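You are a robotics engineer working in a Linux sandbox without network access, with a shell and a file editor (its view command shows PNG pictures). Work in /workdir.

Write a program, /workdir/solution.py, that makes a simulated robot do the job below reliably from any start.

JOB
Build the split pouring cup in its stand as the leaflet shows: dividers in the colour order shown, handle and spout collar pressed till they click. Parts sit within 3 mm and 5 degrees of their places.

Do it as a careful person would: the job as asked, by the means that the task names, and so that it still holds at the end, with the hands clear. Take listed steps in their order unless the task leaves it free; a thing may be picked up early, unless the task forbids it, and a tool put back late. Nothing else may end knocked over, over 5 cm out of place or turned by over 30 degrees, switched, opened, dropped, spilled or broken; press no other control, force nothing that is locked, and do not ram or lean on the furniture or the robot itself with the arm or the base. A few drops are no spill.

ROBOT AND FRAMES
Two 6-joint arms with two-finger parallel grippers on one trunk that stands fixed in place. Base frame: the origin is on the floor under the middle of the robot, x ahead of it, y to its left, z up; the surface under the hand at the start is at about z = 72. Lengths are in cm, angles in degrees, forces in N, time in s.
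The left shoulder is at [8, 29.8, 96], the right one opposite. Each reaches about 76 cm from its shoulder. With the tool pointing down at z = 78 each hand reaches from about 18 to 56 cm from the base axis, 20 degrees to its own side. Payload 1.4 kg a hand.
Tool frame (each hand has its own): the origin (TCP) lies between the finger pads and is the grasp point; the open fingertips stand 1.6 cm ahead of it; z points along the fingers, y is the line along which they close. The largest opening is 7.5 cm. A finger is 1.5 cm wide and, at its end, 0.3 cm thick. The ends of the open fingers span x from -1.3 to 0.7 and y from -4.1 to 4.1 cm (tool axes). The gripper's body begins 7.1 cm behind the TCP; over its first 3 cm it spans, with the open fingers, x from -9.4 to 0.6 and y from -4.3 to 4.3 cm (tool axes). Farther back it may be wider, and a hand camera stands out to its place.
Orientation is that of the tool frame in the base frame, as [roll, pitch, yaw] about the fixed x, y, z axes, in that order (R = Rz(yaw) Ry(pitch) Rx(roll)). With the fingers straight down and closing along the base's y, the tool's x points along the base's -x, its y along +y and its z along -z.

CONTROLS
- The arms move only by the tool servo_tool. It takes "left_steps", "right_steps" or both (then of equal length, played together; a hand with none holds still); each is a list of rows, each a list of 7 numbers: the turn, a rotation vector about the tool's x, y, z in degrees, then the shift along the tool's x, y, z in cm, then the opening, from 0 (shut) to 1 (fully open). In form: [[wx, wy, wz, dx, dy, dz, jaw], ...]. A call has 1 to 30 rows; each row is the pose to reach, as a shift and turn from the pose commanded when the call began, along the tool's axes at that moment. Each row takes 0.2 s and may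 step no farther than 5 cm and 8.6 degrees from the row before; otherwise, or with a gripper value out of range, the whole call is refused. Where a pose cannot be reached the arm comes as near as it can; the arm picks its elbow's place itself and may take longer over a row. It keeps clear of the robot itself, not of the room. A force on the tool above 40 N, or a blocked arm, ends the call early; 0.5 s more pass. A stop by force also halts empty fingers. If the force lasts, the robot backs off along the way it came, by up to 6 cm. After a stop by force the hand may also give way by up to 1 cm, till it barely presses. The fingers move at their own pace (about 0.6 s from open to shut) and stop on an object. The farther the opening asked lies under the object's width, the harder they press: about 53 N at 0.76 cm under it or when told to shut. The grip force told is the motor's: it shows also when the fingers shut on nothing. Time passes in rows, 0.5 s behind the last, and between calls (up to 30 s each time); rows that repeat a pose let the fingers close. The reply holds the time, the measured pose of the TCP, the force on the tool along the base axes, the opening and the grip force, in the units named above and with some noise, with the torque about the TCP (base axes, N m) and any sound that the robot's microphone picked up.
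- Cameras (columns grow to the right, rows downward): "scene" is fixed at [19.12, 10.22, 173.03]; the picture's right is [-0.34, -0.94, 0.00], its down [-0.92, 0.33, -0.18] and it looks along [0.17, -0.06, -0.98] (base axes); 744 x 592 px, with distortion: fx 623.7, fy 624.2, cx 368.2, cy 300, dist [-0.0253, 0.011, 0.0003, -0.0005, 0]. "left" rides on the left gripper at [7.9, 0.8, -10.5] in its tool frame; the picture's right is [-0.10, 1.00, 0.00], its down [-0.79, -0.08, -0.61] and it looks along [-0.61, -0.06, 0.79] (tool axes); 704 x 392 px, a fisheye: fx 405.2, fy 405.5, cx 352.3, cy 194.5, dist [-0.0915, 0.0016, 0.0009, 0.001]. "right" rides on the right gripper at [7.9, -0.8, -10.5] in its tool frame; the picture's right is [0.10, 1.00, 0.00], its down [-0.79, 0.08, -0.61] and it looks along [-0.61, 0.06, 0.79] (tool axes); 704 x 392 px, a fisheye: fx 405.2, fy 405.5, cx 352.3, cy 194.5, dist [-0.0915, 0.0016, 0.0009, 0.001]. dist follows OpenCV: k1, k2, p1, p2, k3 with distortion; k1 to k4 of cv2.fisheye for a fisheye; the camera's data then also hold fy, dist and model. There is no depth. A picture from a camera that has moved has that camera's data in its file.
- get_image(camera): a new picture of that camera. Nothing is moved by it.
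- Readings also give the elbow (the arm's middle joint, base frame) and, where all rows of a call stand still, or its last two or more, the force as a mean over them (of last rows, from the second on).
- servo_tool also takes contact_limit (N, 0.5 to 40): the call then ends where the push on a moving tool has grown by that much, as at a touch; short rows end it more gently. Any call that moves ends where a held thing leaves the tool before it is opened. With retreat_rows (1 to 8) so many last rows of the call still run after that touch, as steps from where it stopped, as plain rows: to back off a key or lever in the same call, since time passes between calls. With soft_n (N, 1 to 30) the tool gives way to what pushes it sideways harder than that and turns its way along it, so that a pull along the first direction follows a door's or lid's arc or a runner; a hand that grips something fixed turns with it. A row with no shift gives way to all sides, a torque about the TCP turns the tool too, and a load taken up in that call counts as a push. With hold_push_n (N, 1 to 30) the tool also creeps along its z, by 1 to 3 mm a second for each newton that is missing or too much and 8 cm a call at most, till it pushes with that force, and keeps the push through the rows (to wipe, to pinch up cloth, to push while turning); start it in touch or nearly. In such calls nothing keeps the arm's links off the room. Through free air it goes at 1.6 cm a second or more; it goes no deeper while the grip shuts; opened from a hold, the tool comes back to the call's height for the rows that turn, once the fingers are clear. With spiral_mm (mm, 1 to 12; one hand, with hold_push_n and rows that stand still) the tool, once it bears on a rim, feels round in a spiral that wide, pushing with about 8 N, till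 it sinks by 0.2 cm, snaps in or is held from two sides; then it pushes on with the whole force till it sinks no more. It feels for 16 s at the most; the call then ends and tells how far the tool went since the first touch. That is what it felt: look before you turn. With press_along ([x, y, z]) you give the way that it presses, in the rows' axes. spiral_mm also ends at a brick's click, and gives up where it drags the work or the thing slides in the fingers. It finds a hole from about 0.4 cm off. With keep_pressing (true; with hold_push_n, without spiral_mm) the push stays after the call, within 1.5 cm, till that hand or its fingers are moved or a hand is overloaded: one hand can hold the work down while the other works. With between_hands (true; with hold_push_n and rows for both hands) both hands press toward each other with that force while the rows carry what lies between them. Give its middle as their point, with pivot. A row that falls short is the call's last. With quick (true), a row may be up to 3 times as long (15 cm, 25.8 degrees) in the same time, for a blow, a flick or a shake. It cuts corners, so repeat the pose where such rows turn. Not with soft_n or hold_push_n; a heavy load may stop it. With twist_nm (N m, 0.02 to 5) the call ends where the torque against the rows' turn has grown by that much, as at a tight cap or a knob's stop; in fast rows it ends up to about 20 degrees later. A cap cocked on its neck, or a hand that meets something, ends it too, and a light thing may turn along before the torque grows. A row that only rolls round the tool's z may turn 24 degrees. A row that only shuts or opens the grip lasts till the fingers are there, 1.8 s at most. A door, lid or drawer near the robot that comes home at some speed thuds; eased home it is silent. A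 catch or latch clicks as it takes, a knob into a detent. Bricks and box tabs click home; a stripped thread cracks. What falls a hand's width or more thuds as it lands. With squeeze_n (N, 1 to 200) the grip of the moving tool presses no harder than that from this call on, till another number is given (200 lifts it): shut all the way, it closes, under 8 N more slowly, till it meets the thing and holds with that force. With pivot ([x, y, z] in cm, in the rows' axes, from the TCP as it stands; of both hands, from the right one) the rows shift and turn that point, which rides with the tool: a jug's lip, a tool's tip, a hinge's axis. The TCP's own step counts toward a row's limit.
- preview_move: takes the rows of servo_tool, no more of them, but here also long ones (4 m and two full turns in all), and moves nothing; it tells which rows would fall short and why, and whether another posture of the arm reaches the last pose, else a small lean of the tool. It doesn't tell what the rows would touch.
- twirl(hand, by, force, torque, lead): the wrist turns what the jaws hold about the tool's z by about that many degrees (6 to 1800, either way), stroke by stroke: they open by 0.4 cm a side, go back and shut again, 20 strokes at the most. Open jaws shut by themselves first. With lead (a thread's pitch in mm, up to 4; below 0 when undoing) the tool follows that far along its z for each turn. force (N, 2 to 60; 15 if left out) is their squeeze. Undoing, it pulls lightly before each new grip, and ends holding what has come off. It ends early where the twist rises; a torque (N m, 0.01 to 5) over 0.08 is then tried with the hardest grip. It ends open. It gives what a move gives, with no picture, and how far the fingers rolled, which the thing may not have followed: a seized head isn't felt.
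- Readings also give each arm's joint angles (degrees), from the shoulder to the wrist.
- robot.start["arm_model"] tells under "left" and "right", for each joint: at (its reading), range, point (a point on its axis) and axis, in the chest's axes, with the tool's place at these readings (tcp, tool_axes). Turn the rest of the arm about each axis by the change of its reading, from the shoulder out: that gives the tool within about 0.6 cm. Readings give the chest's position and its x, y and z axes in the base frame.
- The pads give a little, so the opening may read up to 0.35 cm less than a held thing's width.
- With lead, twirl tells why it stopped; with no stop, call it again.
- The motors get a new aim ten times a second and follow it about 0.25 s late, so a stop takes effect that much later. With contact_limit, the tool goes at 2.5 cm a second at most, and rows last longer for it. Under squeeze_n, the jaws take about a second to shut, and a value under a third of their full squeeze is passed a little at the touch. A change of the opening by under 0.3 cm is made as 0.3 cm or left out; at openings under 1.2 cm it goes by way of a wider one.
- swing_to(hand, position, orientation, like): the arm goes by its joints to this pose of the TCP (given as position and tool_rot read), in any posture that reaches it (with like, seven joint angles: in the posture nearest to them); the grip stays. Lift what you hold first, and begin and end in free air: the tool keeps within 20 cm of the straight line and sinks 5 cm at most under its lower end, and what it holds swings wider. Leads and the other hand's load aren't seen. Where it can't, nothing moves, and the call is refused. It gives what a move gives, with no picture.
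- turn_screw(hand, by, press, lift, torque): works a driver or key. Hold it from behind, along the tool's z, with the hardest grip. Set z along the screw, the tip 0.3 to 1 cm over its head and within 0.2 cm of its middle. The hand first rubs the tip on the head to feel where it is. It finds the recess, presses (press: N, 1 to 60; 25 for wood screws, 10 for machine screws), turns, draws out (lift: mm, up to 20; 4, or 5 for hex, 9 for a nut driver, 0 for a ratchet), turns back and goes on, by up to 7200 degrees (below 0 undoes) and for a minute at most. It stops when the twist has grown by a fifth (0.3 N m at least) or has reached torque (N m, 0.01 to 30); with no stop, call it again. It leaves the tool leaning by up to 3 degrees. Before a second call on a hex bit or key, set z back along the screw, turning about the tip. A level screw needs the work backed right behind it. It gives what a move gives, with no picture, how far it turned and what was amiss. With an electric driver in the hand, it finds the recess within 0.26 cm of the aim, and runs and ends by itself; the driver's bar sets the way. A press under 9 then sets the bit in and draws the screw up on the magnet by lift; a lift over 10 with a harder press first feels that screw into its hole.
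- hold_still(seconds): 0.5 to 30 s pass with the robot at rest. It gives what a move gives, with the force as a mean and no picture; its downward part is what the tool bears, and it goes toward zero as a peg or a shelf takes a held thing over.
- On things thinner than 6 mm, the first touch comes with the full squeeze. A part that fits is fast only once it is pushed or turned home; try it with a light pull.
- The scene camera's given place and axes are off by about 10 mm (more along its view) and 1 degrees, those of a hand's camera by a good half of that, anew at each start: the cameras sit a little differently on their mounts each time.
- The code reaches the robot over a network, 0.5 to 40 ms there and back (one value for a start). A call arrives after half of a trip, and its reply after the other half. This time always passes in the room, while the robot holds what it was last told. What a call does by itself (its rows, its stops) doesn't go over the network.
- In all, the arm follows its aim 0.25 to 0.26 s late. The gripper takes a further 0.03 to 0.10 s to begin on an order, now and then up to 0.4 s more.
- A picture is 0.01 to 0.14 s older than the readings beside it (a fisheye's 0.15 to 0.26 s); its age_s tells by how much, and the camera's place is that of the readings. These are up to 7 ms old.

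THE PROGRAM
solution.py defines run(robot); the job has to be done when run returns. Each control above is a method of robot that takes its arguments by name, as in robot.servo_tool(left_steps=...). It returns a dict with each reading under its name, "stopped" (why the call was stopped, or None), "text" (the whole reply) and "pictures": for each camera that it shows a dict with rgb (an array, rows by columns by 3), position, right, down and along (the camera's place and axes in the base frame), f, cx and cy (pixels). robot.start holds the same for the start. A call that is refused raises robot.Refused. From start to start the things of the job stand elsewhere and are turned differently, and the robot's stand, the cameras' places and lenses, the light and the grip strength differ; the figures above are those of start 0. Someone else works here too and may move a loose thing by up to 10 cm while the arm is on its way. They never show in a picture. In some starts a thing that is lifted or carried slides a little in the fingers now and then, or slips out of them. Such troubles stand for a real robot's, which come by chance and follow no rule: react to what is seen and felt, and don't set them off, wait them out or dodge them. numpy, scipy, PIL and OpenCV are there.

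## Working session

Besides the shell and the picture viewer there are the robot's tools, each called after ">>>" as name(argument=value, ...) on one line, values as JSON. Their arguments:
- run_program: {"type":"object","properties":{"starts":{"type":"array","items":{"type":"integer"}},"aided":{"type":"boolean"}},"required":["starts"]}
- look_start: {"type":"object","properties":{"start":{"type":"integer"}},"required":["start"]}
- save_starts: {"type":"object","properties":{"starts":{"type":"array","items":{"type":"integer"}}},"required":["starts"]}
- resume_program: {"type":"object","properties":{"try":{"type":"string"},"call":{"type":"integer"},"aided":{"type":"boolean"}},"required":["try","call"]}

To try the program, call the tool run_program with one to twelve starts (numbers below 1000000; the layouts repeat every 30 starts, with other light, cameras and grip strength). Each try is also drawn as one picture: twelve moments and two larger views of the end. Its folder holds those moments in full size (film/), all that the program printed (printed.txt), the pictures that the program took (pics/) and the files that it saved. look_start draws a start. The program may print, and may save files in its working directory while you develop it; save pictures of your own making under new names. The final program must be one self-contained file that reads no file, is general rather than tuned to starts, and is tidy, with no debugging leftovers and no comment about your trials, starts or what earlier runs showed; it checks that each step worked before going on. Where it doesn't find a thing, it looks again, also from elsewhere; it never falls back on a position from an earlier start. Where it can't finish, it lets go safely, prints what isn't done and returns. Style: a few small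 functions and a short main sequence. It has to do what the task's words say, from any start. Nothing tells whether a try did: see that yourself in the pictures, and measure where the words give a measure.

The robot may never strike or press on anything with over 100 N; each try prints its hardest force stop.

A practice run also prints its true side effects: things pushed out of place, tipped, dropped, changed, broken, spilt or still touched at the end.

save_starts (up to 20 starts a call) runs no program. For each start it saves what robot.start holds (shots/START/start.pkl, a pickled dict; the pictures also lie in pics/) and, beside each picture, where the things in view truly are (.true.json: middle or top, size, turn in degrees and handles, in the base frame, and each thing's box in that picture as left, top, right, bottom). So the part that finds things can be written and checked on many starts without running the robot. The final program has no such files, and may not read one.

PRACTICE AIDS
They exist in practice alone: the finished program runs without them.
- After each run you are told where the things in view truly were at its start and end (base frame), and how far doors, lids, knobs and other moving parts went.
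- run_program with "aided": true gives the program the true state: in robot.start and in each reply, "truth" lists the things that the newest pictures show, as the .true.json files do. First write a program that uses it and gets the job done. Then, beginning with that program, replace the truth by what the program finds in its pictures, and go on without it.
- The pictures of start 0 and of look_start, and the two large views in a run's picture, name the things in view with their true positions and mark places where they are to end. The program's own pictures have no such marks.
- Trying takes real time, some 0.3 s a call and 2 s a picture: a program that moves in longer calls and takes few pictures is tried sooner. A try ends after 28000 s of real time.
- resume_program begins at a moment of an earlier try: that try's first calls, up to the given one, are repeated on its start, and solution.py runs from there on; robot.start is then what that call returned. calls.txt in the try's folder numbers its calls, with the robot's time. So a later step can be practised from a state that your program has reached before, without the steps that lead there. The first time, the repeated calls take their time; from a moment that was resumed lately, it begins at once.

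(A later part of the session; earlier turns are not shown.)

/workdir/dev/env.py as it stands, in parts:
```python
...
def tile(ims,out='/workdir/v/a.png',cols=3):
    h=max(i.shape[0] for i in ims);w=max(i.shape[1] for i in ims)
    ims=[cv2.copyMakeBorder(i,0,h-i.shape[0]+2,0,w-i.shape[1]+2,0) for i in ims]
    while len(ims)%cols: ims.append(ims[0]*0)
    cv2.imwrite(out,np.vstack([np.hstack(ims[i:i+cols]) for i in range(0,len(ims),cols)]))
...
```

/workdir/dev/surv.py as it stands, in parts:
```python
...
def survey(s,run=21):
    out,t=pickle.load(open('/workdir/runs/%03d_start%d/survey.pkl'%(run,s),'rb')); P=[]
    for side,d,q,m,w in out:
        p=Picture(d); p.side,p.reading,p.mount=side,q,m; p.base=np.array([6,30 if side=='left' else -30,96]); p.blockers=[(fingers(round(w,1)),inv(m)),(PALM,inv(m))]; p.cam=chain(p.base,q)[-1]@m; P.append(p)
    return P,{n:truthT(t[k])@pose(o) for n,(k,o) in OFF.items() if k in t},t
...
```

```bash
cd /workdir && cat src/e_bench.py src/f_plan.py src/g_handle.py
```

```text
# ---------------------------------------------------------------- the bench

class Bench:
    """Where the things are, and how the two arms move among them and look at them."""

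    def __init__(self, robot):
        self.arms = [Arm(robot, 'left'), Arm(robot, 'right')]
        self.random = np.random.default_rng(0)
        self.seats = {}  # name: (the thing it sits in or None, its pose there)
        self.tracks = {}  # name: its sightings since it last moved, as (arm, joint readings, pose seen from the tool)
        self.history = []  # all tracks

    def other(self, arm):
        return self.arms[arm is self.arms[0]]

    def place(self, name):
        parent, T = self.seats[name]
        return self.place(parent) @ T if parent else T

    def put(self, name, T, parent=None):
        self.seats[name] = parent, T
        self.tracks[name] = []
        if name in LEVELS and not parent:
            self.history.append((name, self.tracks[name]))

    def things(self, *without):
        return [(SHAPES[name], self.place(name)) for name in self.seats if name not in without]

    def obstacles(self, arm, *without):
        return self.things(*without) + FURNITURE + self.other(arm).bulk()

    def view(self, arm, picture, *without, tool=None):
        to_camera = inv((arm.tool if tool is None else tool) @ arm.mount)
        blockers = self.things(*without) + self.other(arm).bulk()
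        if tool is not None:
            blockers += arm.hand(tool)[2:]
        return picture, to_camera, [(shape, to_camera @ T) for shape, T in blockers]

    def doubt(self, arm):
        """Covariance of the true tool pose."""
        count = sum(seer is arm for _, track in self.history for seer, _, _ in track)
        return spread(0.35, 0.8 + 3 / (1 + count))

    def sight(self, arm, picture, name, shift=0.3, angle=1.0):
        """Fits a thing near where it should be, and remembers what was seen."""
        guess, shape = self.place(name), SHAPES[name]
        cov = carried(self.doubt(arm), inv(guess) @ arm.tool) + spread(shift, (0.3, 0.3, angle))
        found = locate(shape, [self.view(arm, picture, name)], guess, cov)
        if found.score < 0.28 or found.support < 15:
            return None
        self.record(arm, name, found.T)
        return found

    def record(self, arm, name, T):
        seen = inv(arm.tool) @ T
        self.tracks[name].append((arm, arm.reading, seen))
        self.calibrate()
        self.shift(name, upright(arm.tool @ seen, SHAPES[name].centre))

    def shift(self, name, T):
        parent = self.seats[name][0]
        self.seats[name] = parent, inv(self.place(parent)) @ T if parent else T

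    def calibrate(self):
        """Finds the errors of the joint readings: each thing stands level, and in one place from every side."""
        tracks = [(name, track) for name, track in self.history if track]
        arms, readings, seen = zip(*(sighting for _, track in tracks for sighting in track))
        sides, readings, seen = np.array([self.arms.index(arm) for arm in arms]), np.array(readings), np.array(seen)
        bases = np.array([arm.base for arm in arms])
        groups = np.repeat(np.arange(len(tracks)), [len(track) for _, track in tracks])
        levels, firsts = np.array([LEVELS[name] for name, _ in tracks])[groups], np.searchsorted(groups, groups)
        mean = (groups[:, None] == groups) / np.bincount(groups)[groups, None]

        def errors(offsets):
            places = chain(bases, readings + offsets.reshape(2, 6)[sides])[-1] @ seen
            flat = np.c_[places[:, :2, 3] / 0.25, yaw_of(inv(places[firsts]) @ places) / 0.6]
            misses = np.c_[flat - mean @ flat, (places[:, 2, 3] - levels) / 0.3, np.degrees(places[:, 2, :2]) / 0.6]
            return np.r_[offsets / np.tile([0.5, 0.7, 0.7, 2.5, 2.5, 2.5], 2), np.arcsinh(misses).ravel()]

        best = least_squares(errors, np.r_[self.arms[0].offsets, self.arms[1].offsets], ftol=1e-3).x
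        self.arms[0].offsets, self.arms[1].offsets = best[:6], best[6:]

    def make_room(self, arm, joints):
        """Sends the other arm to rest if it is near any of these sets of joint angles."""
        other = self.other(arm)
        if not other.held and clearance(arm.bulk(joints), other.bulk()).min() < 3 and abs(other.joints - REST).max() > 5:
            self.travel(other, REST)

    def route(self, arm, goal):
        """A short way to these joint angles that keeps clear of everything, or None."""
        ends, obstacles = np.array([arm.joints, goal]), self.obstacles(arm)
        tools, room = chain(arm.base, ends)[-1], clearance(arm.bulk(ends), obstacles)

        def clear(path):
            gone = norm(chain(arm.base, path)[-1][:, None, :3, 3] - tools[:, :3, 3], axis=2)
            return clearance(arm.bulk(path), obstacles, 3.0) >= (room - 0.15 * abs(room) + 0.15 * gone).min(1).clip(None, 3)

        size = self.random.uniform(2, 24, (70, 2))
        shifts = self.random.normal((0, 0, 0.6), (0.3, 0.3, 0.35), (70, 2, 3)) * size[..., None]
        near = arm.solve(pose(shifts) @ tools @ raised(-self.random.uniform(0, size / 2))).reshape(-1, 6)
        far = self.random.dirichlet((0.6, 0.6, 0.6), 100) @ [*ends, REST] + self.random.normal(0, 12, (100, 6))
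        stops = np.clip(np.vstack([near, far]), LOWEST + 3, HIGHEST - 3)
        stops = np.vstack([ends, stops[clear(stops)]])
        lengths, checked = norm((stops[:, None] - stops) * [1, 1, 1, 0.5, 0.5, 0.3], axis=2) + 12, set()
        for _ in range(500):
            before, way = dijkstra(lengths, indices=1, return_predecessors=True)[1], [0]
            if before[0] < 0:
                return None
            while way[-1] != 1:
                way.append(before[way[-1]])
            for a, b in set(zip(way, way[1:])) - checked:
                checked.add((a, b))
                if not clear(np.linspace(stops[a], stops[b], 2 + int(abs(stops[a] - stops[b]).max() / 2.5))).all():
                    lengths[a, b] = lengths[b, a] = np.inf
            if np.isfinite(lengths[way[:-1], way[1:]]).all():
                return stops[way[1:]]

    def travel(self, arm, goal):
        if goal is not REST:
            self.make_room(arm, goal[None])
        other, route = self.other(arm), self.route(arm, goal)
        if route is None and goal is not REST and not other.held:
            self.travel(other, REST)
            route = self.route(arm, goal)
        if route is None:
            raise Trouble(f'there is no clear way for the {arm.side} arm')
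        for joints in route:
            arm.swing(joints)

    def viewpoint(self, arm, subjects, without=(), reach=(17, 30), apart=None, busy=()):
        """Joint angles from which the camera has a good view of the subjects, each a (shape, pose)."""
        centre = np.mean([apply(T, shape.centre) for shape, T in subjects], 0)
        az, tilt, far, roll, up, side = self.random.uniform(
            (0, 15, reach[0], 0, -20, -25), (360, 72, reach[1], 360, 3, 25), (30000, 6)).T
        cameras = (pose(centre) @ turned(2, az) @ turned(1, 180 - tilt) @ raised(-far)
                   @ turned(2, roll) @ turned(0, up) @ turned(1, side))
        tools = cameras @ inv(arm.mount)
        joints, ways = arm.solve(tools), unit(cameras[:, :3, 3] - centre)
        merit = -0.8 * np.log(far) - abs(joints - arm.joints).max(1) / 500
        if apart is not None:
            merit += 1.2 * norm(np.cross(ways, unit(apart - centre)), axis=1).clip(0, 0.8)
        usable = np.flatnonzero(slack(joints) > 4)[:700]
        usable = usable[clearance(arm.bulk(joints[usable]), self.obstacles(arm) + list(busy)) > 3.2]
        if not len(usable):
            raise Trouble(f'the {arm.side} camera finds no place to look from')
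        usable = usable[np.argsort(-merit[usable] - self.random.normal(0, 0.2, len(usable)))[:90]]
        for k in usable:
            picture, to_camera, blockers = self.view(arm, arm.picture, *without, tool=tools[k])
            blockers = [b for b in blockers if all(b[0] is not shape for shape, _ in subjects)]
            placed = [(shape, to_camera @ T) for shape, T in subjects]
            merit[k] += 2.5 * np.mean([np.log(3 + len(picture.visible(*p, blockers + [q for q in placed if q is not p])))
                                     for p in placed])
        return joints[usable[np.argmax(merit[usable])]]

    def inspect(self, arm, name, shift=0.3, angle=1.0):
        self.travel(arm, self.viewpoint(arm, [(SHAPES[name], self.place(name))]))
        return self.sight(arm, arm.look(), name, shift, angle)

    def check_hold(self, arm):
        """Finds how the part sits in the fingers."""
        cov = carried(spread((0.3, 0.1, 0.3), (2, 3, 2)), arm.grip)
        found = locate(SHAPES[arm.held], [(arm.look(), inv(arm.mount), ())], inv(arm.grip), cov)
        if found.score < 0.4:
            raise Trouble(f'the {arm.held} is not in the hand')
        arm.grip = inv(found.T)

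    def compare(self, arm, target, guess, cov):
        """From a picture of the other hand, the twist of the held part from its guessed pose on the target."""
        eye, shape = self.other(arm), SHAPES[arm.held]
        picture = eye.look()
        found = self.sight(eye, picture, target)
        if found:
            blockers = [b for b in self.view(eye, picture)[2] if b[0] is not shape]
            part = locate(shape, [(picture, inv(eye.mount) @ self.tracks[target][-1][2], blockers)], guess, cov)
            if part.score > 0.3:
                return twist_of(inv(guess) @ part.T), part.cov + carried(found.cov, inv(part.T)) + spread(0.03, 0.2)

    def observe(self, arm, target, busy, count):
        """Watches from so many sides how the held part stands to the target, and corrects both poses."""
        eye, part, place = self.other(arm), arm.tool @ inv(arm.grip), self.place(target)
        guess, cov = inv(place) @ part, carried(spread(0.4, 0.8), arm.grip) if count else spread(0.1, 0.4)
        subjects, found, apart = [(SHAPES[arm.held], part), (SHAPES[target], place)], [(np.zeros(6), cov)], None
        for attempt in range(5):
            if count or attempt:
                self.travel(eye, self.viewpoint(eye, subjects, apart=apart, busy=busy))
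            apart = (eye.tool @ eye.mount)[:3, 3]
            found += filter(None, [self.compare(arm, target, guess, 2 * cov)])
            if len(found) > max(count, 1):
                break
        else:
            raise Trouble(f'the {arm.held} is not to be seen over the {target}')
        relative = guess @ moved(np.linalg.solve(sum(inv(c) for _, c in found), sum(inv(c) @ x for x, c in found)))
        place = pose(arm.tool[:3, 3] - (place @ relative @ arm.grip)[:3, 3]) @ place
        self.shift(target, place)
        arm.grip = inv(place @ relative) @ arm.tool
# ---------------------------------------------------------------- grasps

class Grasp:
    """A grasp on a top edge: the tool's pose on the part, and its pose before the closing fingers swing the part in line."""

    def __init__(self, point, yaw, lean, depth, thickness, opening, swing=0, cost=0):
        T = turned(2, yaw) @ turned(1, 180 - lean)
        tips = apply(T, [(0.67, 0, 1.6), (-0.29, 0, 1.6)])
        T[:3, 3] = (0, 0, -depth - tips[:, 2].min()) - tips.mean(0) * (0.5, 0.5, 0)
        self.T, self.take = pose(point) @ T, pose(point, (0, 0, swing)) @ T
        self.thickness, self.opening = thickness, min(opening + abs(swing) / 20, OPENING)
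        self.cost = cost + abs(lean - 10) / 8 + abs(swing) / 3


def grasps(points, yaw, depth, thickness, opening, swings=(0,), cost=0, leans=range(-36, 77, 4)):
    return [Grasp(point, yaw + flip, lean, depth, thickness, opening, swing, cost)
            for point, flip, lean, swing in itertools.product(points, (0, 180), leans, swings)]


STEEP = range(40, 77, 5)
GRASPS = {
    'body': grasps([(x, 0, 8.5) for x in (-5.87, 5.87)], 90, 2.3, 0.25, 1.7)
    + grasps([(x, y, 8.5) for x in (-5.87, 5.87) for y in (-0.8, 0.8)], 90, 1.3, 0.25, 1.6, (0, -15, 15), 2, STEEP)
    + grasps([(x, 0, 8.5) for x in (-3, 0, 3)], 0, 1.8, 5.4, OPENING, cost=1)
    + grasps([(x, 0, 8.5) for x in (-3.5, 3.5)], 0, 1.3, 5.4, OPENING, (-15, 15), 2, STEEP),
    'collar': grasps([(x, 0.4, 2.3) for x in (-6.13, 6.13)], 90, 1.1, 0.23, 1.4)
    + grasps([(x, -2.82, 2.3) for x in (-3, 0, 3)], 0, 1.1, 0.23, 1.2, cost=1),
    'handle': grasps([(0, -1.9, 3.5)], 90, 1.3, 1.6, 2.8),
    **dict.fromkeys(TINTS, grasps([(0, 0, 9.9)], 90, 1.8, 0.3, 1.4)),
}
LIFTS = {'body': 4.5, 'collar': 4.5, 'handle': 4.5, **dict.fromkeys(TINTS, 4.5)}
BACK_OFF = 4.0


def approach(places, grips, lift):
    """Tool poses at the grasp, backed off from it, and with the part lifted."""
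    tools = places @ grips
    return np.stack([tools, tools @ raised(-BACK_OFF), raised(lift) @ tools], -3)


def room(bench, arm, name, place, grips, opening, lift):
    """For each grip, by how much the arm has room to take or leave the part at this place."""
    links = chain(arm.base, arm.solve(approach(place, grips, lift)).reshape(-1, 6))
    obstacles = bench.things(name) + FURNITURE + [(SHAPES[name], place)]
    parts = [(HAND, links[-1]), (FOREARM_SHAPE, links[2]), (WRIST_SHAPE, links[3])]
    spare = np.minimum(clearance([(fingers(opening), links[-1])], obstacles, 1.0) - 0.1, clearance(parts, obstacles, 2.0) - 0.6)
    return spare.reshape(-1, 3).min(1)


def stages(bench, name):
    """Free places on the table between the things first found on it, turned every way."""
    cells = pose([(x, y, LEVELS[name]) for x in np.arange(30, 80, 2.5) for y in np.arange(-20, 45, 2.5)])
    places = (cells[:, None] @ turned(2, np.arange(0, 360, 15))).reshape(-1, 4, 4)
    corners = apply(inv(bench.place('stand')) @ places, SHAPES[name].corners)[..., :2]
    places = places[((corners > bench.ground[0] - 2.5) & (corners < bench.ground[1] + 1)).all((1, 2))]
    return places[clearance([(SHAPES[name], places)], bench.things(name), 3.0) > 2]


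def plan(bench, name, goal, lift, direct=False):
    """The arm and the grasp to take the part with, and where to set it down on the way if it needs another grasp."""
    places = np.array([bench.place(name), goal, *([] if direct else stages(bench, name))])
    lifts = np.r_[LIFTS[name], lift, np.full(len(places) - 2, LIFTS[name])]
    choice = GRASPS[name]
    grips = [np.array([g.take for g in choice])] + [np.array([g.T for g in choice])] * len(places)
    openings = np.array([g.opening for g in choice])
    ease = np.array([[slack(arm.solve(approach(*stop))).min(1) for arm in bench.arms] for stop in zip(places, grips, lifts)])
    costs = np.where(ease > 2, (14 - ease).clip(0) / 2 + [g.cost / 2 + 5 for g in choice], np.inf)
    flat, checked = costs.reshape(len(places), -1), set()
    while True:
        togo = [np.where(np.arange(len(places)) == 1, 0, np.inf)]  # with at most 0, 1, 2, 3 more grasps
        for _ in range(3):
            togo.append(np.minimum(togo[-1], (flat + (flat + togo[-1][:, None])[1:].min(0)).min(1)))
        if togo[-1][0] == np.inf:
            raise Trouble(f'no grasp brings the {name} to its place')
        route = [(0, None)]
        while route[-1][0] != 1:
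            total = (flat[route[-1][0]] + flat + togo[-1 - len(route)][:, None])[1:]
            stop, option = np.unravel_index(total.argmin(), total.shape)
            route.append((stop + 1, option))
        unchecked = {stop for stop, _ in route} - checked
        if not unchecked:
            stop, option = route[1]
            return bench.arms[option // len(choice)], choice[option % len(choice)], places[stop] if stop > 1 else None
        checked |= unchecked
        for stop, side, opening in itertools.product(unchecked, (0, 1), set(openings)):
            some = np.flatnonzero((costs[stop, side] < np.inf) & (openings == opening))
            if len(some):
                spare = room(bench, bench.arms[side], name, places[stop], grips[stop][some], opening, lifts[stop])
                costs[stop, side, some] += np.where(spare > 0, 6 * (0.4 - spare).clip(0), np.inf)
# ---------------------------------------------------------------- handling

def pick(bench, arm, name, grasp):
    arm.set_jaw(grasp.opening)
    bench.make_room(arm, arm.solve(approach(bench.place(name), grasp.take, LIFTS[name])))
    bench.travel(arm, arm.solve(bench.place(name) @ grasp.take @ raised(-BACK_OFF)))
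    if not bench.sight(arm, arm.look(), name, 0.4, 2):
        raise Trouble(f'the {name} is not where it was')
    T = bench.place(name) @ grasp.take
    arm.settle(T @ raised(-BACK_OFF), 0.15)
    arm.line(T)
    arm.settle(T, 0.2)
    arm.set_jaw(0, squeeze_n=20 if grasp.thickness > 3 else 200)
    arm.held, arm.grip = name, grasp.T
    del bench.seats[name]
    arm.line(raised(LIFTS[name]) @ arm.tool, free=False)
    bench.check_hold(arm)


def release(bench, arm, opening, parent=None):
    place = upright(arm.tool @ inv(arm.grip), SHAPES[arm.held].centre)
    arm.line(arm.tool, free=False)
    arm.set_jaw(opening)
    bench.put(arm.held, inv(bench.place(parent)) @ place if parent else place, parent)
    arm.held = None
    arm.line(arm.tool @ raised(-BACK_OFF), free=False)
```

```bash
cd /workdir && for f in dev/env.py dev/sim.py dev/s_insert.py dev/surv.py dev/t_find.py dev/logs.py dev/sheet.py solution.py; do echo "#### $f"; cat $f; done; python3 dev/tab.py; ls runs
```

```text
#### dev/env.py
import sys,glob,pickle,json,time,os
for _f in sorted(glob.glob('/workdir/src/*.py')): exec(compile(open(_f).read(),_f,'exec'))
np.set_printoptions(precision=2,suppress=True,linewidth=170)
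def load(s): return pickle.load(open(f'/workdir/shots/{s}/start.pkl','rb'))
def true(s):
    t={}
    for c in ['scene','left','right']:
        for th in json.load(open(f'/workdir/shots/{s}/pics/000_{c}.true.json'))['things']: t[th['name']]=th
    return t
def truthT(th): return pose(th['centre'],[0,0,th['yaw']])
def zoom(p,bx,k,gam=1):
    x0,y0,x1,y1=bx; M=np.array([[k,0,-k*x0],[0,k,-k*y0]],float)
    im=cv2.warpAffine(np.uint8(p.rgb[...,::-1]),M,(int((x1-x0)*k),int((y1-y0)*k)),flags=cv2.INTER_CUBIC)
    return np.ascontiguousarray((255*(im/255.)**gam).astype(np.uint8))
def overlay(p,items,size=(630,480),bx=None,gam=.7,dots=True,text=None,grid=False,m=12):
    if bx is None:
        uv=np.vstack([p.project(apply(T,sh.points)) for sh,T in items]); bx=np.r_[np.clip(uv.min(0)-m,0,p.size-30),np.clip(uv.max(0)+m,30,p.size)]
    bx=np.array(bx,float); k=min(size[0]/(bx[2]-bx[0]),size[1]/(bx[3]-bx[1])); im=zoom(p,bx,k,gam)
    for j,(sh,T) in enumerate(items):
        i=p.visible(sh,T,items[:j]+items[j+1:])
        if len(i)<1 or not dots: continue
        uv,n=p.outline(sh,T,i); off,w=p.edges(uv,n,2,p.likeness(sh.tint),p.sides(sh,T,i)); g=(w*np.exp(-.5*(off/.8)**2)).max(1)
        for a,nn,ww in zip(uv,n,g):
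            a=(a-bx[:2])*k; tt=nn[::-1]*[1,-1]; col=(0,255,0) if ww>.25 else (0,0,255)
            cv2.line(im,tuple(np.round((a-tt*2)*16).astype(int)),tuple(np.round((a+tt*2)*16).astype(int)),col,1,cv2.LINE_AA,4)
    if grid:
        for x in range(int(bx[0]//20+1)*20,int(bx[2]),20): cv2.line(im,(int((x-bx[0])*k),0),(int((x-bx[0])*k),6),(0,255,255),1); cv2.putText(im,str(x),(int((x-bx[0])*k)-12,18),0,.4,(0,255,255),1)
        for y in range(int(bx[1]//20+1)*20,int(bx[3]),20): cv2.line(im,(0,int((y-bx[1])*k)),(6,int((y-bx[1])*k)),(0,255,255),1); cv2.putText(im,str(y),(8,int((y-bx[1])*k)+4),0,.4,(0,255,255),1)
    if text: cv2.putText(im,text,(3,im.shape[0]-5),0,.5,(0,255,255),1)
    return im
def tile(ims,out='/workdir/v/a.png',cols=3):
    h=max(i.shape[0] for i in ims);w=max(i.shape[1] for i in ims)
    ims=[cv2.copyMakeBorder(i,0,h-i.shape[0]+2,0,w-i.shape[1]+2,0) for i in ims]
    while len(ims)%cols: ims.append(ims[0]*0)
    cv2.imwrite(out,np.vstack([np.hstack(ims[i:i+cols]) for i in range(0,len(ims),cols)]))
def bundle(make,par,free,views,tint=None,reaches=(6,5,4,3,3,2,2),sd=.25,step=.3,verbose=True,pcov=None):
    """views: list of [picture,T] or [picture,T,blockers]; fits the free dimensions and every pose"""
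    par=dict(par)
    for R in reaches:
        sh=Shape(make(**par),tint,step); dP=[]
        def attach(sh):
            S=sh.solids; out=[]
            A=np.array([s[a] for s in S for a in range(len(s)) for b in range(a)]);B=np.array([s[b] for s in S for a in range(len(s)) for b in range(a)])
            L=norm(B-A,axis=1)+1e-9; D=(B-A)/L[:,None]; t=((sh.points[:,None]-A)*D).sum(2); d=norm(sh.points[:,None]-A-t[...,None]*D,axis=2)+(t<0)+(t>L)+(1-abs(sh.ways@D.T))
            j=d.argmin(1); return j,(t[np.arange(len(j)),j]/L[j])[:,None]
        j,t=attach(sh)
        for f in free:
            S=make(**{**par,f:par[f]+.01}); A=np.array([s[a] for s in S for a in range(len(s)) for b in range(a)]);B=np.array([s[b] for s in S for a in range(len(s)) for b in range(a)])
            dP.append(A[j]+(B[j]-A[j])*t-sh.points)
        nv=len(views); rows=[];O=[];W=[]
        for k,v in enumerate(views):
            p,T=v[:2]; bl=v[2] if len(v)>2 else (); i=p.visible(sh,T,bl); uv,n=p.outline(sh,T,i); Jp,off,w=linearise(p,sh,T,bl,R)
            Jm=np.zeros((len(Jp),len(free)+6*nv)); Jm[:,len(free)+6*k:][:,:6]=Jp
            if len(i)>=4:
                for a,d in enumerate(dP): Jm[:,a]=((p.project(apply(T,sh.points[i]+d[i]))-uv)*n).sum(1)/.01
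            rows.append(Jm);O.append(off);W.append(w)
        Jm=np.vstack(rows);off=np.vstack(O);w=np.vstack(W); x=np.zeros(Jm.shape[1]); P=np.diag([1/sd**2]*len(free)+[3,3,3,.5,.5,.5]*nv)
        b0=np.zeros(len(x))
        for k,(m,c) in (pcov or {}).items():
            o=len(free)+6*k; P[o:o+6,o:o+6]=inv(c); b0[o:o+6]=inv(c)@twist_of(inv(views[k][1])@m)
        for wd in np.array([.5,.45,.4,.35,.3,.3,.3,.3])*R+.1:
            pull=w*np.exp(-.5*((off-(Jm@x)[:,None])/wd)**2); sh_=pull/(pull.sum(1,keepdims=True)+.3)/wd**2
            H=Jm.T@(Jm*sh_.sum(1)[:,None])+P; x=np.linalg.solve(H,Jm.T@(sh_*off).sum(1)+b0)
        for a,f in enumerate(free): par[f]+=x[a]
        for k,v in enumerate(views): v[1]=v[1]@moved(x[len(free)+6*k:][:6])
    s=np.sqrt(np.diag(inv(H)))
    if verbose: print(' '.join('%s=%.2f(%.2f)'%(f,par[f],s[j]) for j,f in enumerate(free)),'score',pull.max(1).mean().round(3))
    return par
#### dev/sim.py
exec(open('/workdir/dev/env.py').read())
OFF={'body':('split cup body',[0,.65,-4.35]),'collar':('spout collar',[0,-1.6,-1.4]),'stand':('cup stand',[0,0,-1.9]),'holder':('divider holder',[0,0,-4.1])}
def from_truth(b,t):
    for n,(k,o) in OFF.items():
        if k in t: b.put(n,truthT(t[k])@pose(o))
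    if 'stand' not in b.seats: b.put('stand',pose((65,9,72.2),(0,0,-90)))
    for c,T in zip(('teal','blue','red','yellow','purple'),SLOTS): b.put(c,T,'holder')
    b.put('handle',POST,'holder')
    if 'split cup leaflet' in t: b.put('leaflet',truthT(t['split cup leaflet'])@pose((0,-9.6,-13.3)))
    else: b.put('leaflet',b.place('stand')@pose((0,9,0)))
    P=np.vstack([apply(inv(b.place('stand'))@b.place(n),SHAPES[n].corners)[:,:2] for n in LEVELS]); b.ground=P.min(0),P.max(0)
LOG=[]; VERB=[1]; NAMES={id(v):k for k,v in SHAPES.items()}
_locate=locate
def locate(shape,views,guess,cov,tries=4):
    f=_locate(shape,views,guess,cov,tries); n=NAMES.get(id(shape))
    if n:
        for p,tc,bl in views:
            k=len(LOG); LOG.append(dict(name=n,data=p.data,T=tc@f.T,guess=tc@guess,cov=cov,own=[(s.solids,T) for s,T in p.blockers],bl=[(s.solids,T) for s,T in bl],score=f.score,nv=len(views)))
            old=p.blockers; p.blockers=old+list(bl); cv2.imwrite('f%03d_%s.png'%(k,n),overlay(p,[(shape,tc@f.T)],text='%d %.2f'%(f.support,f.score),m=25)); p.blockers=old
        if VERB[0]: print('   f%03d %s %d %.2f'%(k,n,f.support,f.score),twist_of(inv(guess)@f.T))
    return f
_init=Picture.__init__
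def _pinit(self,data): _init(self,data); self.data={k:v for k,v in data.items()}
Picture.__init__=_pinit
CALLS=[0]; TRUTH={}
class Spy:
    def __init__(self,r): self.r=r; self.start=r.start
    def __getattr__(self,n):
        f=getattr(self.r,n)
        if not callable(f) or n=='Refused': return f
        def g(**kw):
            rep=f(**kw); CALLS[0]+=1
            for t in rep.get('truth') or []: TRUTH[t['name']]=t
            txt=rep.get('text','')
            for l in txt.split('\n'):
                if not l.startswith(('t:','left_','right_','chest','truth','left joints','right joints')) and l.strip() and n!='get_image': print('   <%d>'%CALLS[0],l[:200])
            return rep
        return g
def save(b,tag):
    st=dict(seats=b.seats,calls=CALLS[0],ground=getattr(b,'ground',None),hist=[(n,[(b.arms.index(a),r,s) for a,r,s in t]) for n,t in b.history],
        arms=[{k:v for k,v in a.__dict__.items() if k not in('robot','picture')}|{'pic':a.picture.data} for a in b.arms],extra={k:v for k,v in b.__dict__.items() if k not in('arms','seats','history','tracks','random','robot')})
    pickle.dump(st,open('ck_%s.pkl'%tag,'wb')); print('== checkpoint',tag,'call',CALLS[0])
def restore(robot,f):
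    st=pickle.load(open(f,'rb')); b=Bench.__new__(Bench); b.arms=[]; CALLS[0]=st['calls']; b.robot=robot
    for d in st['arms']:
        a=Arm.__new__(Arm); a.__dict__.update(d); a.robot=robot; a.picture=Picture(d['pic']); a.picture.blockers=[(fingers(round(a.width,1)),inv(a.mount)),(PALM,inv(a.mount))]; b.arms.append(a)
    b.__dict__.update(st['extra']); b.random=np.random.default_rng(0); b.seats=st['seats']; b.history=[(n,[(b.arms[a],r,s) for a,r,s in t]) for n,t in st['hist']]; b.tracks={n:[] for n in b.seats}|{n:t for n,t in b.history if n in b.seats and not b.seats[n][0]}; return b
def dump(): pickle.dump(LOG,open('log.pkl','wb'))
#### dev/s_insert.py
exec(open('/workdir/dev/sim.py').read())
def rel(b,arm,target,seat): return twist_of(inv(b.place(target)@seat)@arm.tool@inv(arm.grip))
def peek(b,arm,target,seat):
    eye=b.other(arm); guess=inv(b.place(target))@arm.tool@inv(arm.grip); keep=dict(b.seats)
    r=b.compare(arm,target,guess,spread(.4,3))
    if r: print('   seen',twist_of(inv(seat)@guess@moved(r[0])),'target tilt',twist_of(inv(keep[target][1])@inv(b.place(keep[target][0]))@eye.tool@b.tracks[target][-1][2]))
    b.seats=keep
def insert(b,arm,target,seat,entry,opening,push=None,aside=0):
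    goal=lambda h,y=0: b.place(target)@pose((0,y*aside,0))@raised(h)@seat@arm.grip
    tip=lambda: inv(arm.grip)[:3,3]
    b.make_room(arm,arm.solve(goal(np.array([0,entry/2,entry]))))
    b.travel(arm,arm.solve(goal(entry+3.5,1))); arm.settle(goal(entry+.8,1),.2,tip())
    b.check_hold(arm)
    busy=arm.bulk(arm.solve(goal(0)))
    b.observe(arm,target,busy,2); print('rel',rel(b,arm,target,seat))
    arm.settle(goal(entry+.5,.2),.07,tip()); print('read',rel(b,arm,target,seat))
    b.observe(arm,target,busy,0); print('rel',rel(b,arm,target,seat))
    arm.settle(goal(entry+.3),.07,tip()); print('read',rel(b,arm,target,seat))
    for h in (entry-.4,entry-1.2,-.6):
        arm.line(goal(h),free=False); print('down',h,rel(b,arm,target,seat))
    peek(b,arm,target,seat); save(b,'entered')
    if rel(b,arm,target,seat)[2]>entry-.3: return
    q=arm.solve(goal(0)); P=b.place(target)
    for F in (4,8,12,16,20,25):
        arm.follow(np.array([q]*3),free=False,extra=arm.bearing(q,P[:3,:3]@(F*np.array(push[0])),apply(P,push[1])))
        print('F',F,rel(b,arm,target,seat),[l for l in arm.text.split('\n') if 'force' in l and arm.side in l]); peek(b,arm,target,seat)
        if 'snap' in arm.text or 'stopped' in arm.text: break
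    for s in (.6,.3,0): arm.follow(q[None],free=False,extra=s*arm.bearing(q,P[:3,:3]@(F*np.array(push[0])),apply(P,push[1])))
    peek(b,arm,target,seat)
    release(b,arm,opening,target)
def run(robot):
  try:
    robot=Spy(robot)
    b=restore(robot,'/workdir/runs/019_start25/ck_handle.pkl'); L,R=b.arms
    arm,g,st=plan(b,'collar',b.place('body')@COLLAR_SEAT,4.5,True); print(arm.side,twist_of(g.T))
    pick(b,arm,'collar',g); save(b,'collar_picked')
    insert(b,arm,'body',COLLAR_SEAT,.8,g.opening,((0,0,-1),g.T[:3,3]*[.9,.9,1]+[0,0,7.7]))
    if not arm.held: b.travel(arm,REST); b.inspect(b.other(arm),'collar'); save(b,'collar')
  finally: dump()
#### dev/surv.py
exec(open('/workdir/dev/env.py').read())
OFF={'body':('split cup body',[0,.65,-4.25]),'collar':('spout collar',[0,-1.6,-1.4]),'stand':('cup stand',[0,0,-1.9]),'holder':('divider holder',[0,0,-4.1]),'leaflet':('split cup leaflet',[0,-9.6,-13.3])}
def survey(s,run=21):
    out,t=pickle.load(open('/workdir/runs/%03d_start%d/survey.pkl'%(run,s),'rb')); P=[]
    for side,d,q,m,w in out:
        p=Picture(d); p.side,p.reading,p.mount=side,q,m; p.base=np.array([6,30 if side=='left' else -30,96]); p.blockers=[(fingers(round(w,1)),inv(m)),(PALM,inv(m))]; p.cam=chain(p.base,q)[-1]@m; P.append(p)
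    return P,{n:truthT(t[k])@pose(o) for n,(k,o) in OFF.items() if k in t},t
STARTS=(12,17,23,37,40,58)
#### dev/t_find.py
exec(open('/workdir/dev/surv.py').read())
LOOK={'holder':RACK,'leaflet':PRINT}
for s in map(int,sys.argv[1:]):
    P,W,t=survey(s)
    for k,p in enumerate(P[:8]):
        # camera corrected with the true things, as calibration would
        out=[]; best=None
        for n in ('holder','leaflet','stand'):
            T=inv(p.cam)@W[n]; f=locate(LOOK.get(n,SHAPES[n]),[(p,np.eye(4),())],T,carried(spread(.5,3),inv(T))+spread(.3,.5))
            if f.score>.4 and f.support>60 and best is None: best=W[n]@inv(f.T)
        for n in ('holder','stand','leaflet','collar','body'):
            cam=p.cam if n=='holder' or best is None else best; tc=inv(cam); sh=LOOK.get(n,SHAPES[n]); t0=time.time()
            known={'holder':[],'stand':['holder'],'leaflet':['holder'],'collar':['holder','stand','leaflet'],'body':['holder','stand','leaflet','collar']}[n]
            bl=[(RACK if m=='holder' else SHAPES[m],tc@W[m]) for m in known]
            if n=='leaflet': F=search(sh,(p,tc,bl),apply(W['stand'],(0,12,0)),16,yaw_of(W['stand'])+np.arange(-12,13,4))
            else: F=search(sh,(p,tc,bl),(58,12),32,np.arange(0,360,8))
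            ok=[norm(twist_of(inv(W[n])@f.T)/[5,5,5,15,15,15])<1 for f in F]; fl=[norm(twist_of(inv(W[n]@turned(2,180))@f.T)/[5,5,5,15,15,15])<1 for f in F]
            g=[f for f,o in zip(F,ok) if o]; b=[f for f,o,u in zip(F,ok,fl) if not o and not u]; fp=[f for f,u in zip(F,fl) if u]; vis=len(p.visible(sh,tc@W[n],bl))
            q=lambda g:'%3d %.2f'%(g[0].support,g[0].score) if g else '   -    '
            out.append('%s v%3d %s|%s|%s %.0f'%(n[:2],vis,q(g),q(fp),q(b),time.time()-t0))
        print('%2d/%d'%(s,k),' '.join(out),flush=True)
#### dev/logs.py
exec(open('/workdir/dev/env.py').read())
_cache={}
def shp(solids):
    k=np.vstack(solids).round(2).tobytes()
    if k not in _cache: _cache[k]=Shape(solids,step=9)
    return _cache[k]
def views(runs,names,minscore=0):
    out=[]
    for r in runs:
        for f in glob.glob('/workdir/runs/%03d_*/log.pkl'%r):
            for i,l in enumerate(pickle.load(open(f,'rb'))):
                if l['name'] in names and l['score']>minscore:
                    p=Picture(l['data']); p.blockers=[(shp(s),T) for s,T in l['own']+l['bl'] if abs(T[:3,3]).max()<90]; p.l=l; p.tag='%d/%d'%(r,i); out.append(p)
    return out
#### dev/sheet.py
import sys,glob,numpy as np,cv2
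def sheet(files,out,cols=2,scale=1,gam=1.0,crop=None):
    ims=[]
    for f in files:
        im=cv2.imread(f)
        if crop: im=im[crop[1]:crop[3],crop[0]:crop[2]]
        im=cv2.resize(im,None,fx=scale,fy=scale,interpolation=cv2.INTER_CUBIC if scale>1 else cv2.INTER_AREA)
        im=(255*(im/255.)**gam).astype(np.uint8)
        cv2.putText(im,f.split('/')[-1],(3,14),0,0.5,(0,255,255),1); ims.append(im)
    h=max(i.shape[0] for i in ims);w=max(i.shape[1] for i in ims)
    ims=[cv2.copyMakeBorder(i,0,h-i.shape[0],0,w-i.shape[1],0) for i in ims]
    while len(ims)%cols: ims.append(ims[0]*0)
    cv2.imwrite(out,np.vstack([np.hstack(ims[i:i+cols]) for i in range(0,len(ims),cols)]))
if __name__=='__main__':
    import argparse
    a=argparse.ArgumentParser();a.add_argument('f',nargs='+');a.add_argument('-c',type=int,default=2);a.add_argument('-s',type=float,default=1);a.add_argument('-g',type=float,default=1);a.add_argument('-o',default='/workdir/v/a.png');a.add_argument('-k',type=int,nargs=4)
    a=a.parse_args(); sheet(a.f,a.o,a.c,a.s,a.g,a.k)
#### solution.py
exec(open('/workdir/dev/sim.py').read())
PATCH=Shape([box(x-1,x+1,y-1,y+1,0,6) for x in (-12,0,12) for y in (-12,0,12)],step=2)
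def run(robot):
    robot=Spy(robot); b=Bench(robot); L,R=b.arms; out=[]
    for t in robot.start['truth']: TRUTH[t['name']]=t
    for a in b.arms: out.append((a.side,a.picture.data,a.reading,a.mount,a.width))
    for a in b.arms: a.swing(REST); a.set_jaw(1.0)
    FURNITURE.append((Shape([box(17,130,-70,90,0,27)],step=200),raised(TABLE)))
    for a,aim in ((L,(50,20)),(R,(50,0)),(L,(68,25)),(R,(66,5)),(L,(62,5)),(R,(62,-12))):
        b.travel(a,b.viewpoint(a,[(PATCH,pose((*aim,TABLE)))],reach=(38,55))); out.append((a.side,a.look().data,a.reading,a.mount,a.width))
    S=truthT(TRUTH['cup stand'])
    for a in (R,L,R):
        b.travel(a,b.viewpoint(a,[(PATCH,S@pose((0,18,9))@turned(0,62))],reach=(35,55),apart=(a.tool@a.mount)[:3,3])); out.append((a.side,a.look().data,a.reading,a.mount,a.width))
    pickle.dump((out,TRUTH),open('survey.pkl','wb'))
 0 | stand  45.6  -4.6 -135 | body  63.4  10.3   25 | col  56.5  25.5  103 | hold  38.4  14.5 -135 | leaf  58.9 -21.1 -130 | cam [ 19.  10. 173.] 72.0 []
 1 | stand  52.7   2.5 -135 | body  65.9  11.9  -25 | col  60.7  31.1 -108 | hold  41.0  13.9 -138 | leaf       -         | cam [ 58.  77. 140.] 72.0 []
 2 | stand  56.2   6.0 -135 | body  69.0  17.6 -135 | col  58.0  27.9  -18 | hold  40.2  12.3 -134 | leaf       -         | cam [ 89. 109. 155.] 72.0 []
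 3 | stand  49.1  -8.1 -135 | body  64.2   9.3 -125 | col  56.3  19.7   60 | hold  41.1   2.9 -134 | leaf  60.3 -24.6 -133 | cam [ 57.  70. 141.] 72.0 []
 4 | stand  56.2  -1.1 -135 | body  70.9  18.4   63 | col  56.6  24.1   84 | hold  45.9   4.3 -143 | leaf       -         | cam [ 71.  73. 138.] 72.0 []
 5 | stand  49.1 -15.2 -135 | body  62.8   1.1 -153 | col  61.1  17.8 -114 | hold  41.3   1.7 -141 | leaf  66.0 -26.8 -142 | cam [-19.  12. 135.] 72.0 []
 6 | stand  59.8   2.5 -135 | body  74.5  16.2 -129 | col  62.8  23.4   71 | hold  48.5   6.5 -133 | leaf  74.6 -10.5 -136 | cam [ 83.  97. 155.] 72.0 []
 7 | stand  52.7  -4.6 -135 | body  69.6   8.0 -131 | col  56.6  20.5  -71 | hold  36.2   4.6 -144 | leaf  73.8 -14.4 -135 | cam [ 80.  64. 139.] 72.0 []
 8 | stand  49.1  -8.1 -135 | body  63.0   8.5  -44 | col  55.2  21.2 -140 | hold  39.9   3.4 -159 | leaf       -         | cam [ 27.  29. 203.] 72.0 []
 9 | stand  56.2  -8.1 -135 | body  72.9   5.4 -130 | col  66.1  18.9  103 | hold  45.9   5.1 -124 | leaf       -         | cam [ 68.  71. 136.] 72.0 []
10 | stand  65.5   9.0  -90 | body  63.8  32.1   30 | col  48.0  39.3   92 | hold  47.1   1.0  -90 | leaf       -         | cam [ 33. -33. 155.] 72.0 []
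11 | stand  63.3  -8.1 -135 | body  74.2   0.7  -61 | col  75.9  19.7   82 | hold  43.3  -2.4 -126 | leaf       -         | cam [ 81.  61. 146.] 72.0 []
12 | stand       -         | body  68.2  41.1   40 | col  48.6  34.6 -103 | hold  47.3  11.0  -84 | leaf       -         | cam [ 29. -42. 134.] 72.0 []
13 | stand  52.7  -4.6 -135 | body  69.9   9.5 -136 | col  57.3  17.2  -89 | hold  41.8   1.4 -139 | leaf       -         | cam [ 69.  59. 146.] 72.0 []
14 | stand  52.7  -4.6 -135 | body  67.3  11.8 -136 | col  59.4  22.2 -156 | hold  38.9   2.3 -147 | leaf  71.0 -11.8 -135 | cam [ 86.  65. 127.] 72.0 []
15 | stand  49.1  -1.0 -135 | body  66.9  16.9   52 | col  57.8  27.7 -119 | hold  39.6   9.8 -126 | leaf       -         | cam [ 90.  94. 159.] 72.0 []
16 | stand  52.7   2.5 -135 | body  69.8  14.9   21 | col  63.5  31.6   75 | hold  40.5  10.7 -142 | leaf       -         | cam [ 83.  68. 139.] 72.0 []
17 | stand  59.7   2.5 -135 | body  77.9  18.5 -138 | col  63.7  23.9  -47 | hold  41.9  10.7 -141 | leaf       -         | cam [ 58.  64. 159.] 72.0 []
18 | stand  52.7  -4.6 -135 | body  61.6  10.3  -23 | col  56.8  26.3 -128 | hold  38.6   2.1 -151 | leaf  63.6 -18.8 -134 | cam [ 70.  81. 123.] 72.0 []
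19 | stand  52.7   2.5 -135 | body  63.5  13.4   48 | col  62.8  37.4   64 | hold  40.8   7.4 -129 | leaf  66.9 -11.4 -131 | cam [ 77.  75. 139.] 72.0 []
20 | stand  56.2  -1.1 -135 | body  70.6  16.6   31 | col  60.3  27.0  154 | hold  46.4   8.3 -138 | leaf       -         | cam [ 65.  64. 152.] 72.0 []
21 | stand  52.7 -11.7 -135 | body  64.5   1.3  122 | col  60.6  23.6  108 | hold  42.8   2.9 -135 | leaf       -         | cam [ 78.  65. 140.] 72.0 []
22 | stand  56.2  -8.1 -135 | body  68.9   5.5   20 | col  57.5  15.1  121 | hold  41.3   2.2 -124 | leaf       -         | cam [-18.  -7. 133.] 72.0 []
23 | stand  56.2   6.0 -135 | body  79.6  25.3  -40 | col  60.2  29.6  122 | hold  37.3  12.9 -126 | leaf       -         | cam [ 77. 106. 168.] 72.0 []
24 | stand  56.2  -1.0 -135 | body  75.0  18.0  -27 | col  54.6  25.8   94 | hold  39.2   6.8 -139 | leaf       -         | cam [ 72.  91. 174.] 72.0 []
25 | stand  49.1  -1.0 -135 | body  62.3  11.1  -75 | col  55.1  26.3  -56 | hold  37.6   7.5 -116 | leaf       -         | cam [ 68.  66. 145.] 72.0 []
26 | stand  49.1  -1.0 -135 | body  62.0  10.5  -80 | col  55.0  25.3   33 | hold  33.2   8.5 -144 | leaf  59.3 -18.1 -134 | cam [ 55.  86. 131.] 72.0 []
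27 | stand  52.7  -4.6 -135 | body  69.6   8.2  110 | col  55.8  19.2   85 | hold  38.3   4.5 -143 | leaf       -         | cam [ 43.  77. 134.] 72.0 []
28 | stand  56.2  -8.1 -135 | body  68.5   2.3   40 | col  64.5  16.6    5 | hold  46.1  -1.2 -128 | leaf  70.3 -20.1 -135 | cam [ 68.  67. 135.] 72.0 []
29 | stand  52.7  -4.6 -135 | body  69.7  12.8   86 | col  57.1  20.9 -128 | hold  43.0   2.5 -131 | leaf       -         | cam [ 72.  98. 154.] 72.0 []
003_start5
004_start3
005_start3
006_start26
007_start26
008_start26
009_start1
010_start25
011_start25
012_start25
013_start25
014_start25
015_start25
016_start25
017_start25
018_start25
019_start25
020_start25
021_start12
021_start17
021_start23
021_start37
021_start40
021_start58
```

View /workdir/start0/pics/000_scene.png

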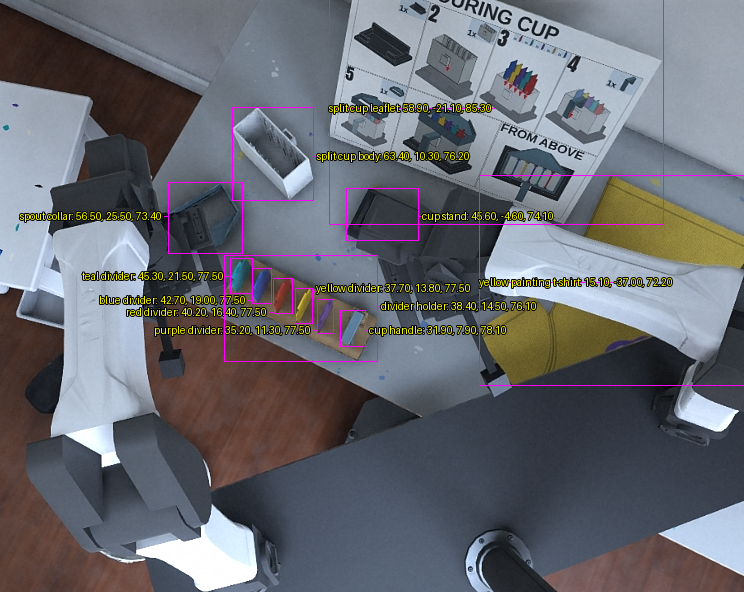

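```bash
cd /workdir && cat > dev/v_s2.py <<'E'
exec(open('/workdir/dev/surv.py').read())
P,W,t=survey(int(sys.argv[1]))
tile([cv2.resize(np.uint8(p.rgb[...,::-1]),None,fx=.7,fy=.7,interpolation=cv2.INTER_AREA) for p in P],cols=3)
E
python3 dev/v_s2.py 40; ls runs/021_start40 runs/020_start25 | head -40
```

```text
runs/020_start25:
calls.txt
f000_collar.png
film
film.png
log.pkl
pics
printed.txt
solution.py

runs/021_start40:
calls.txt
film
film.png
pics
printed.txt
solution.py
survey.pkl
```

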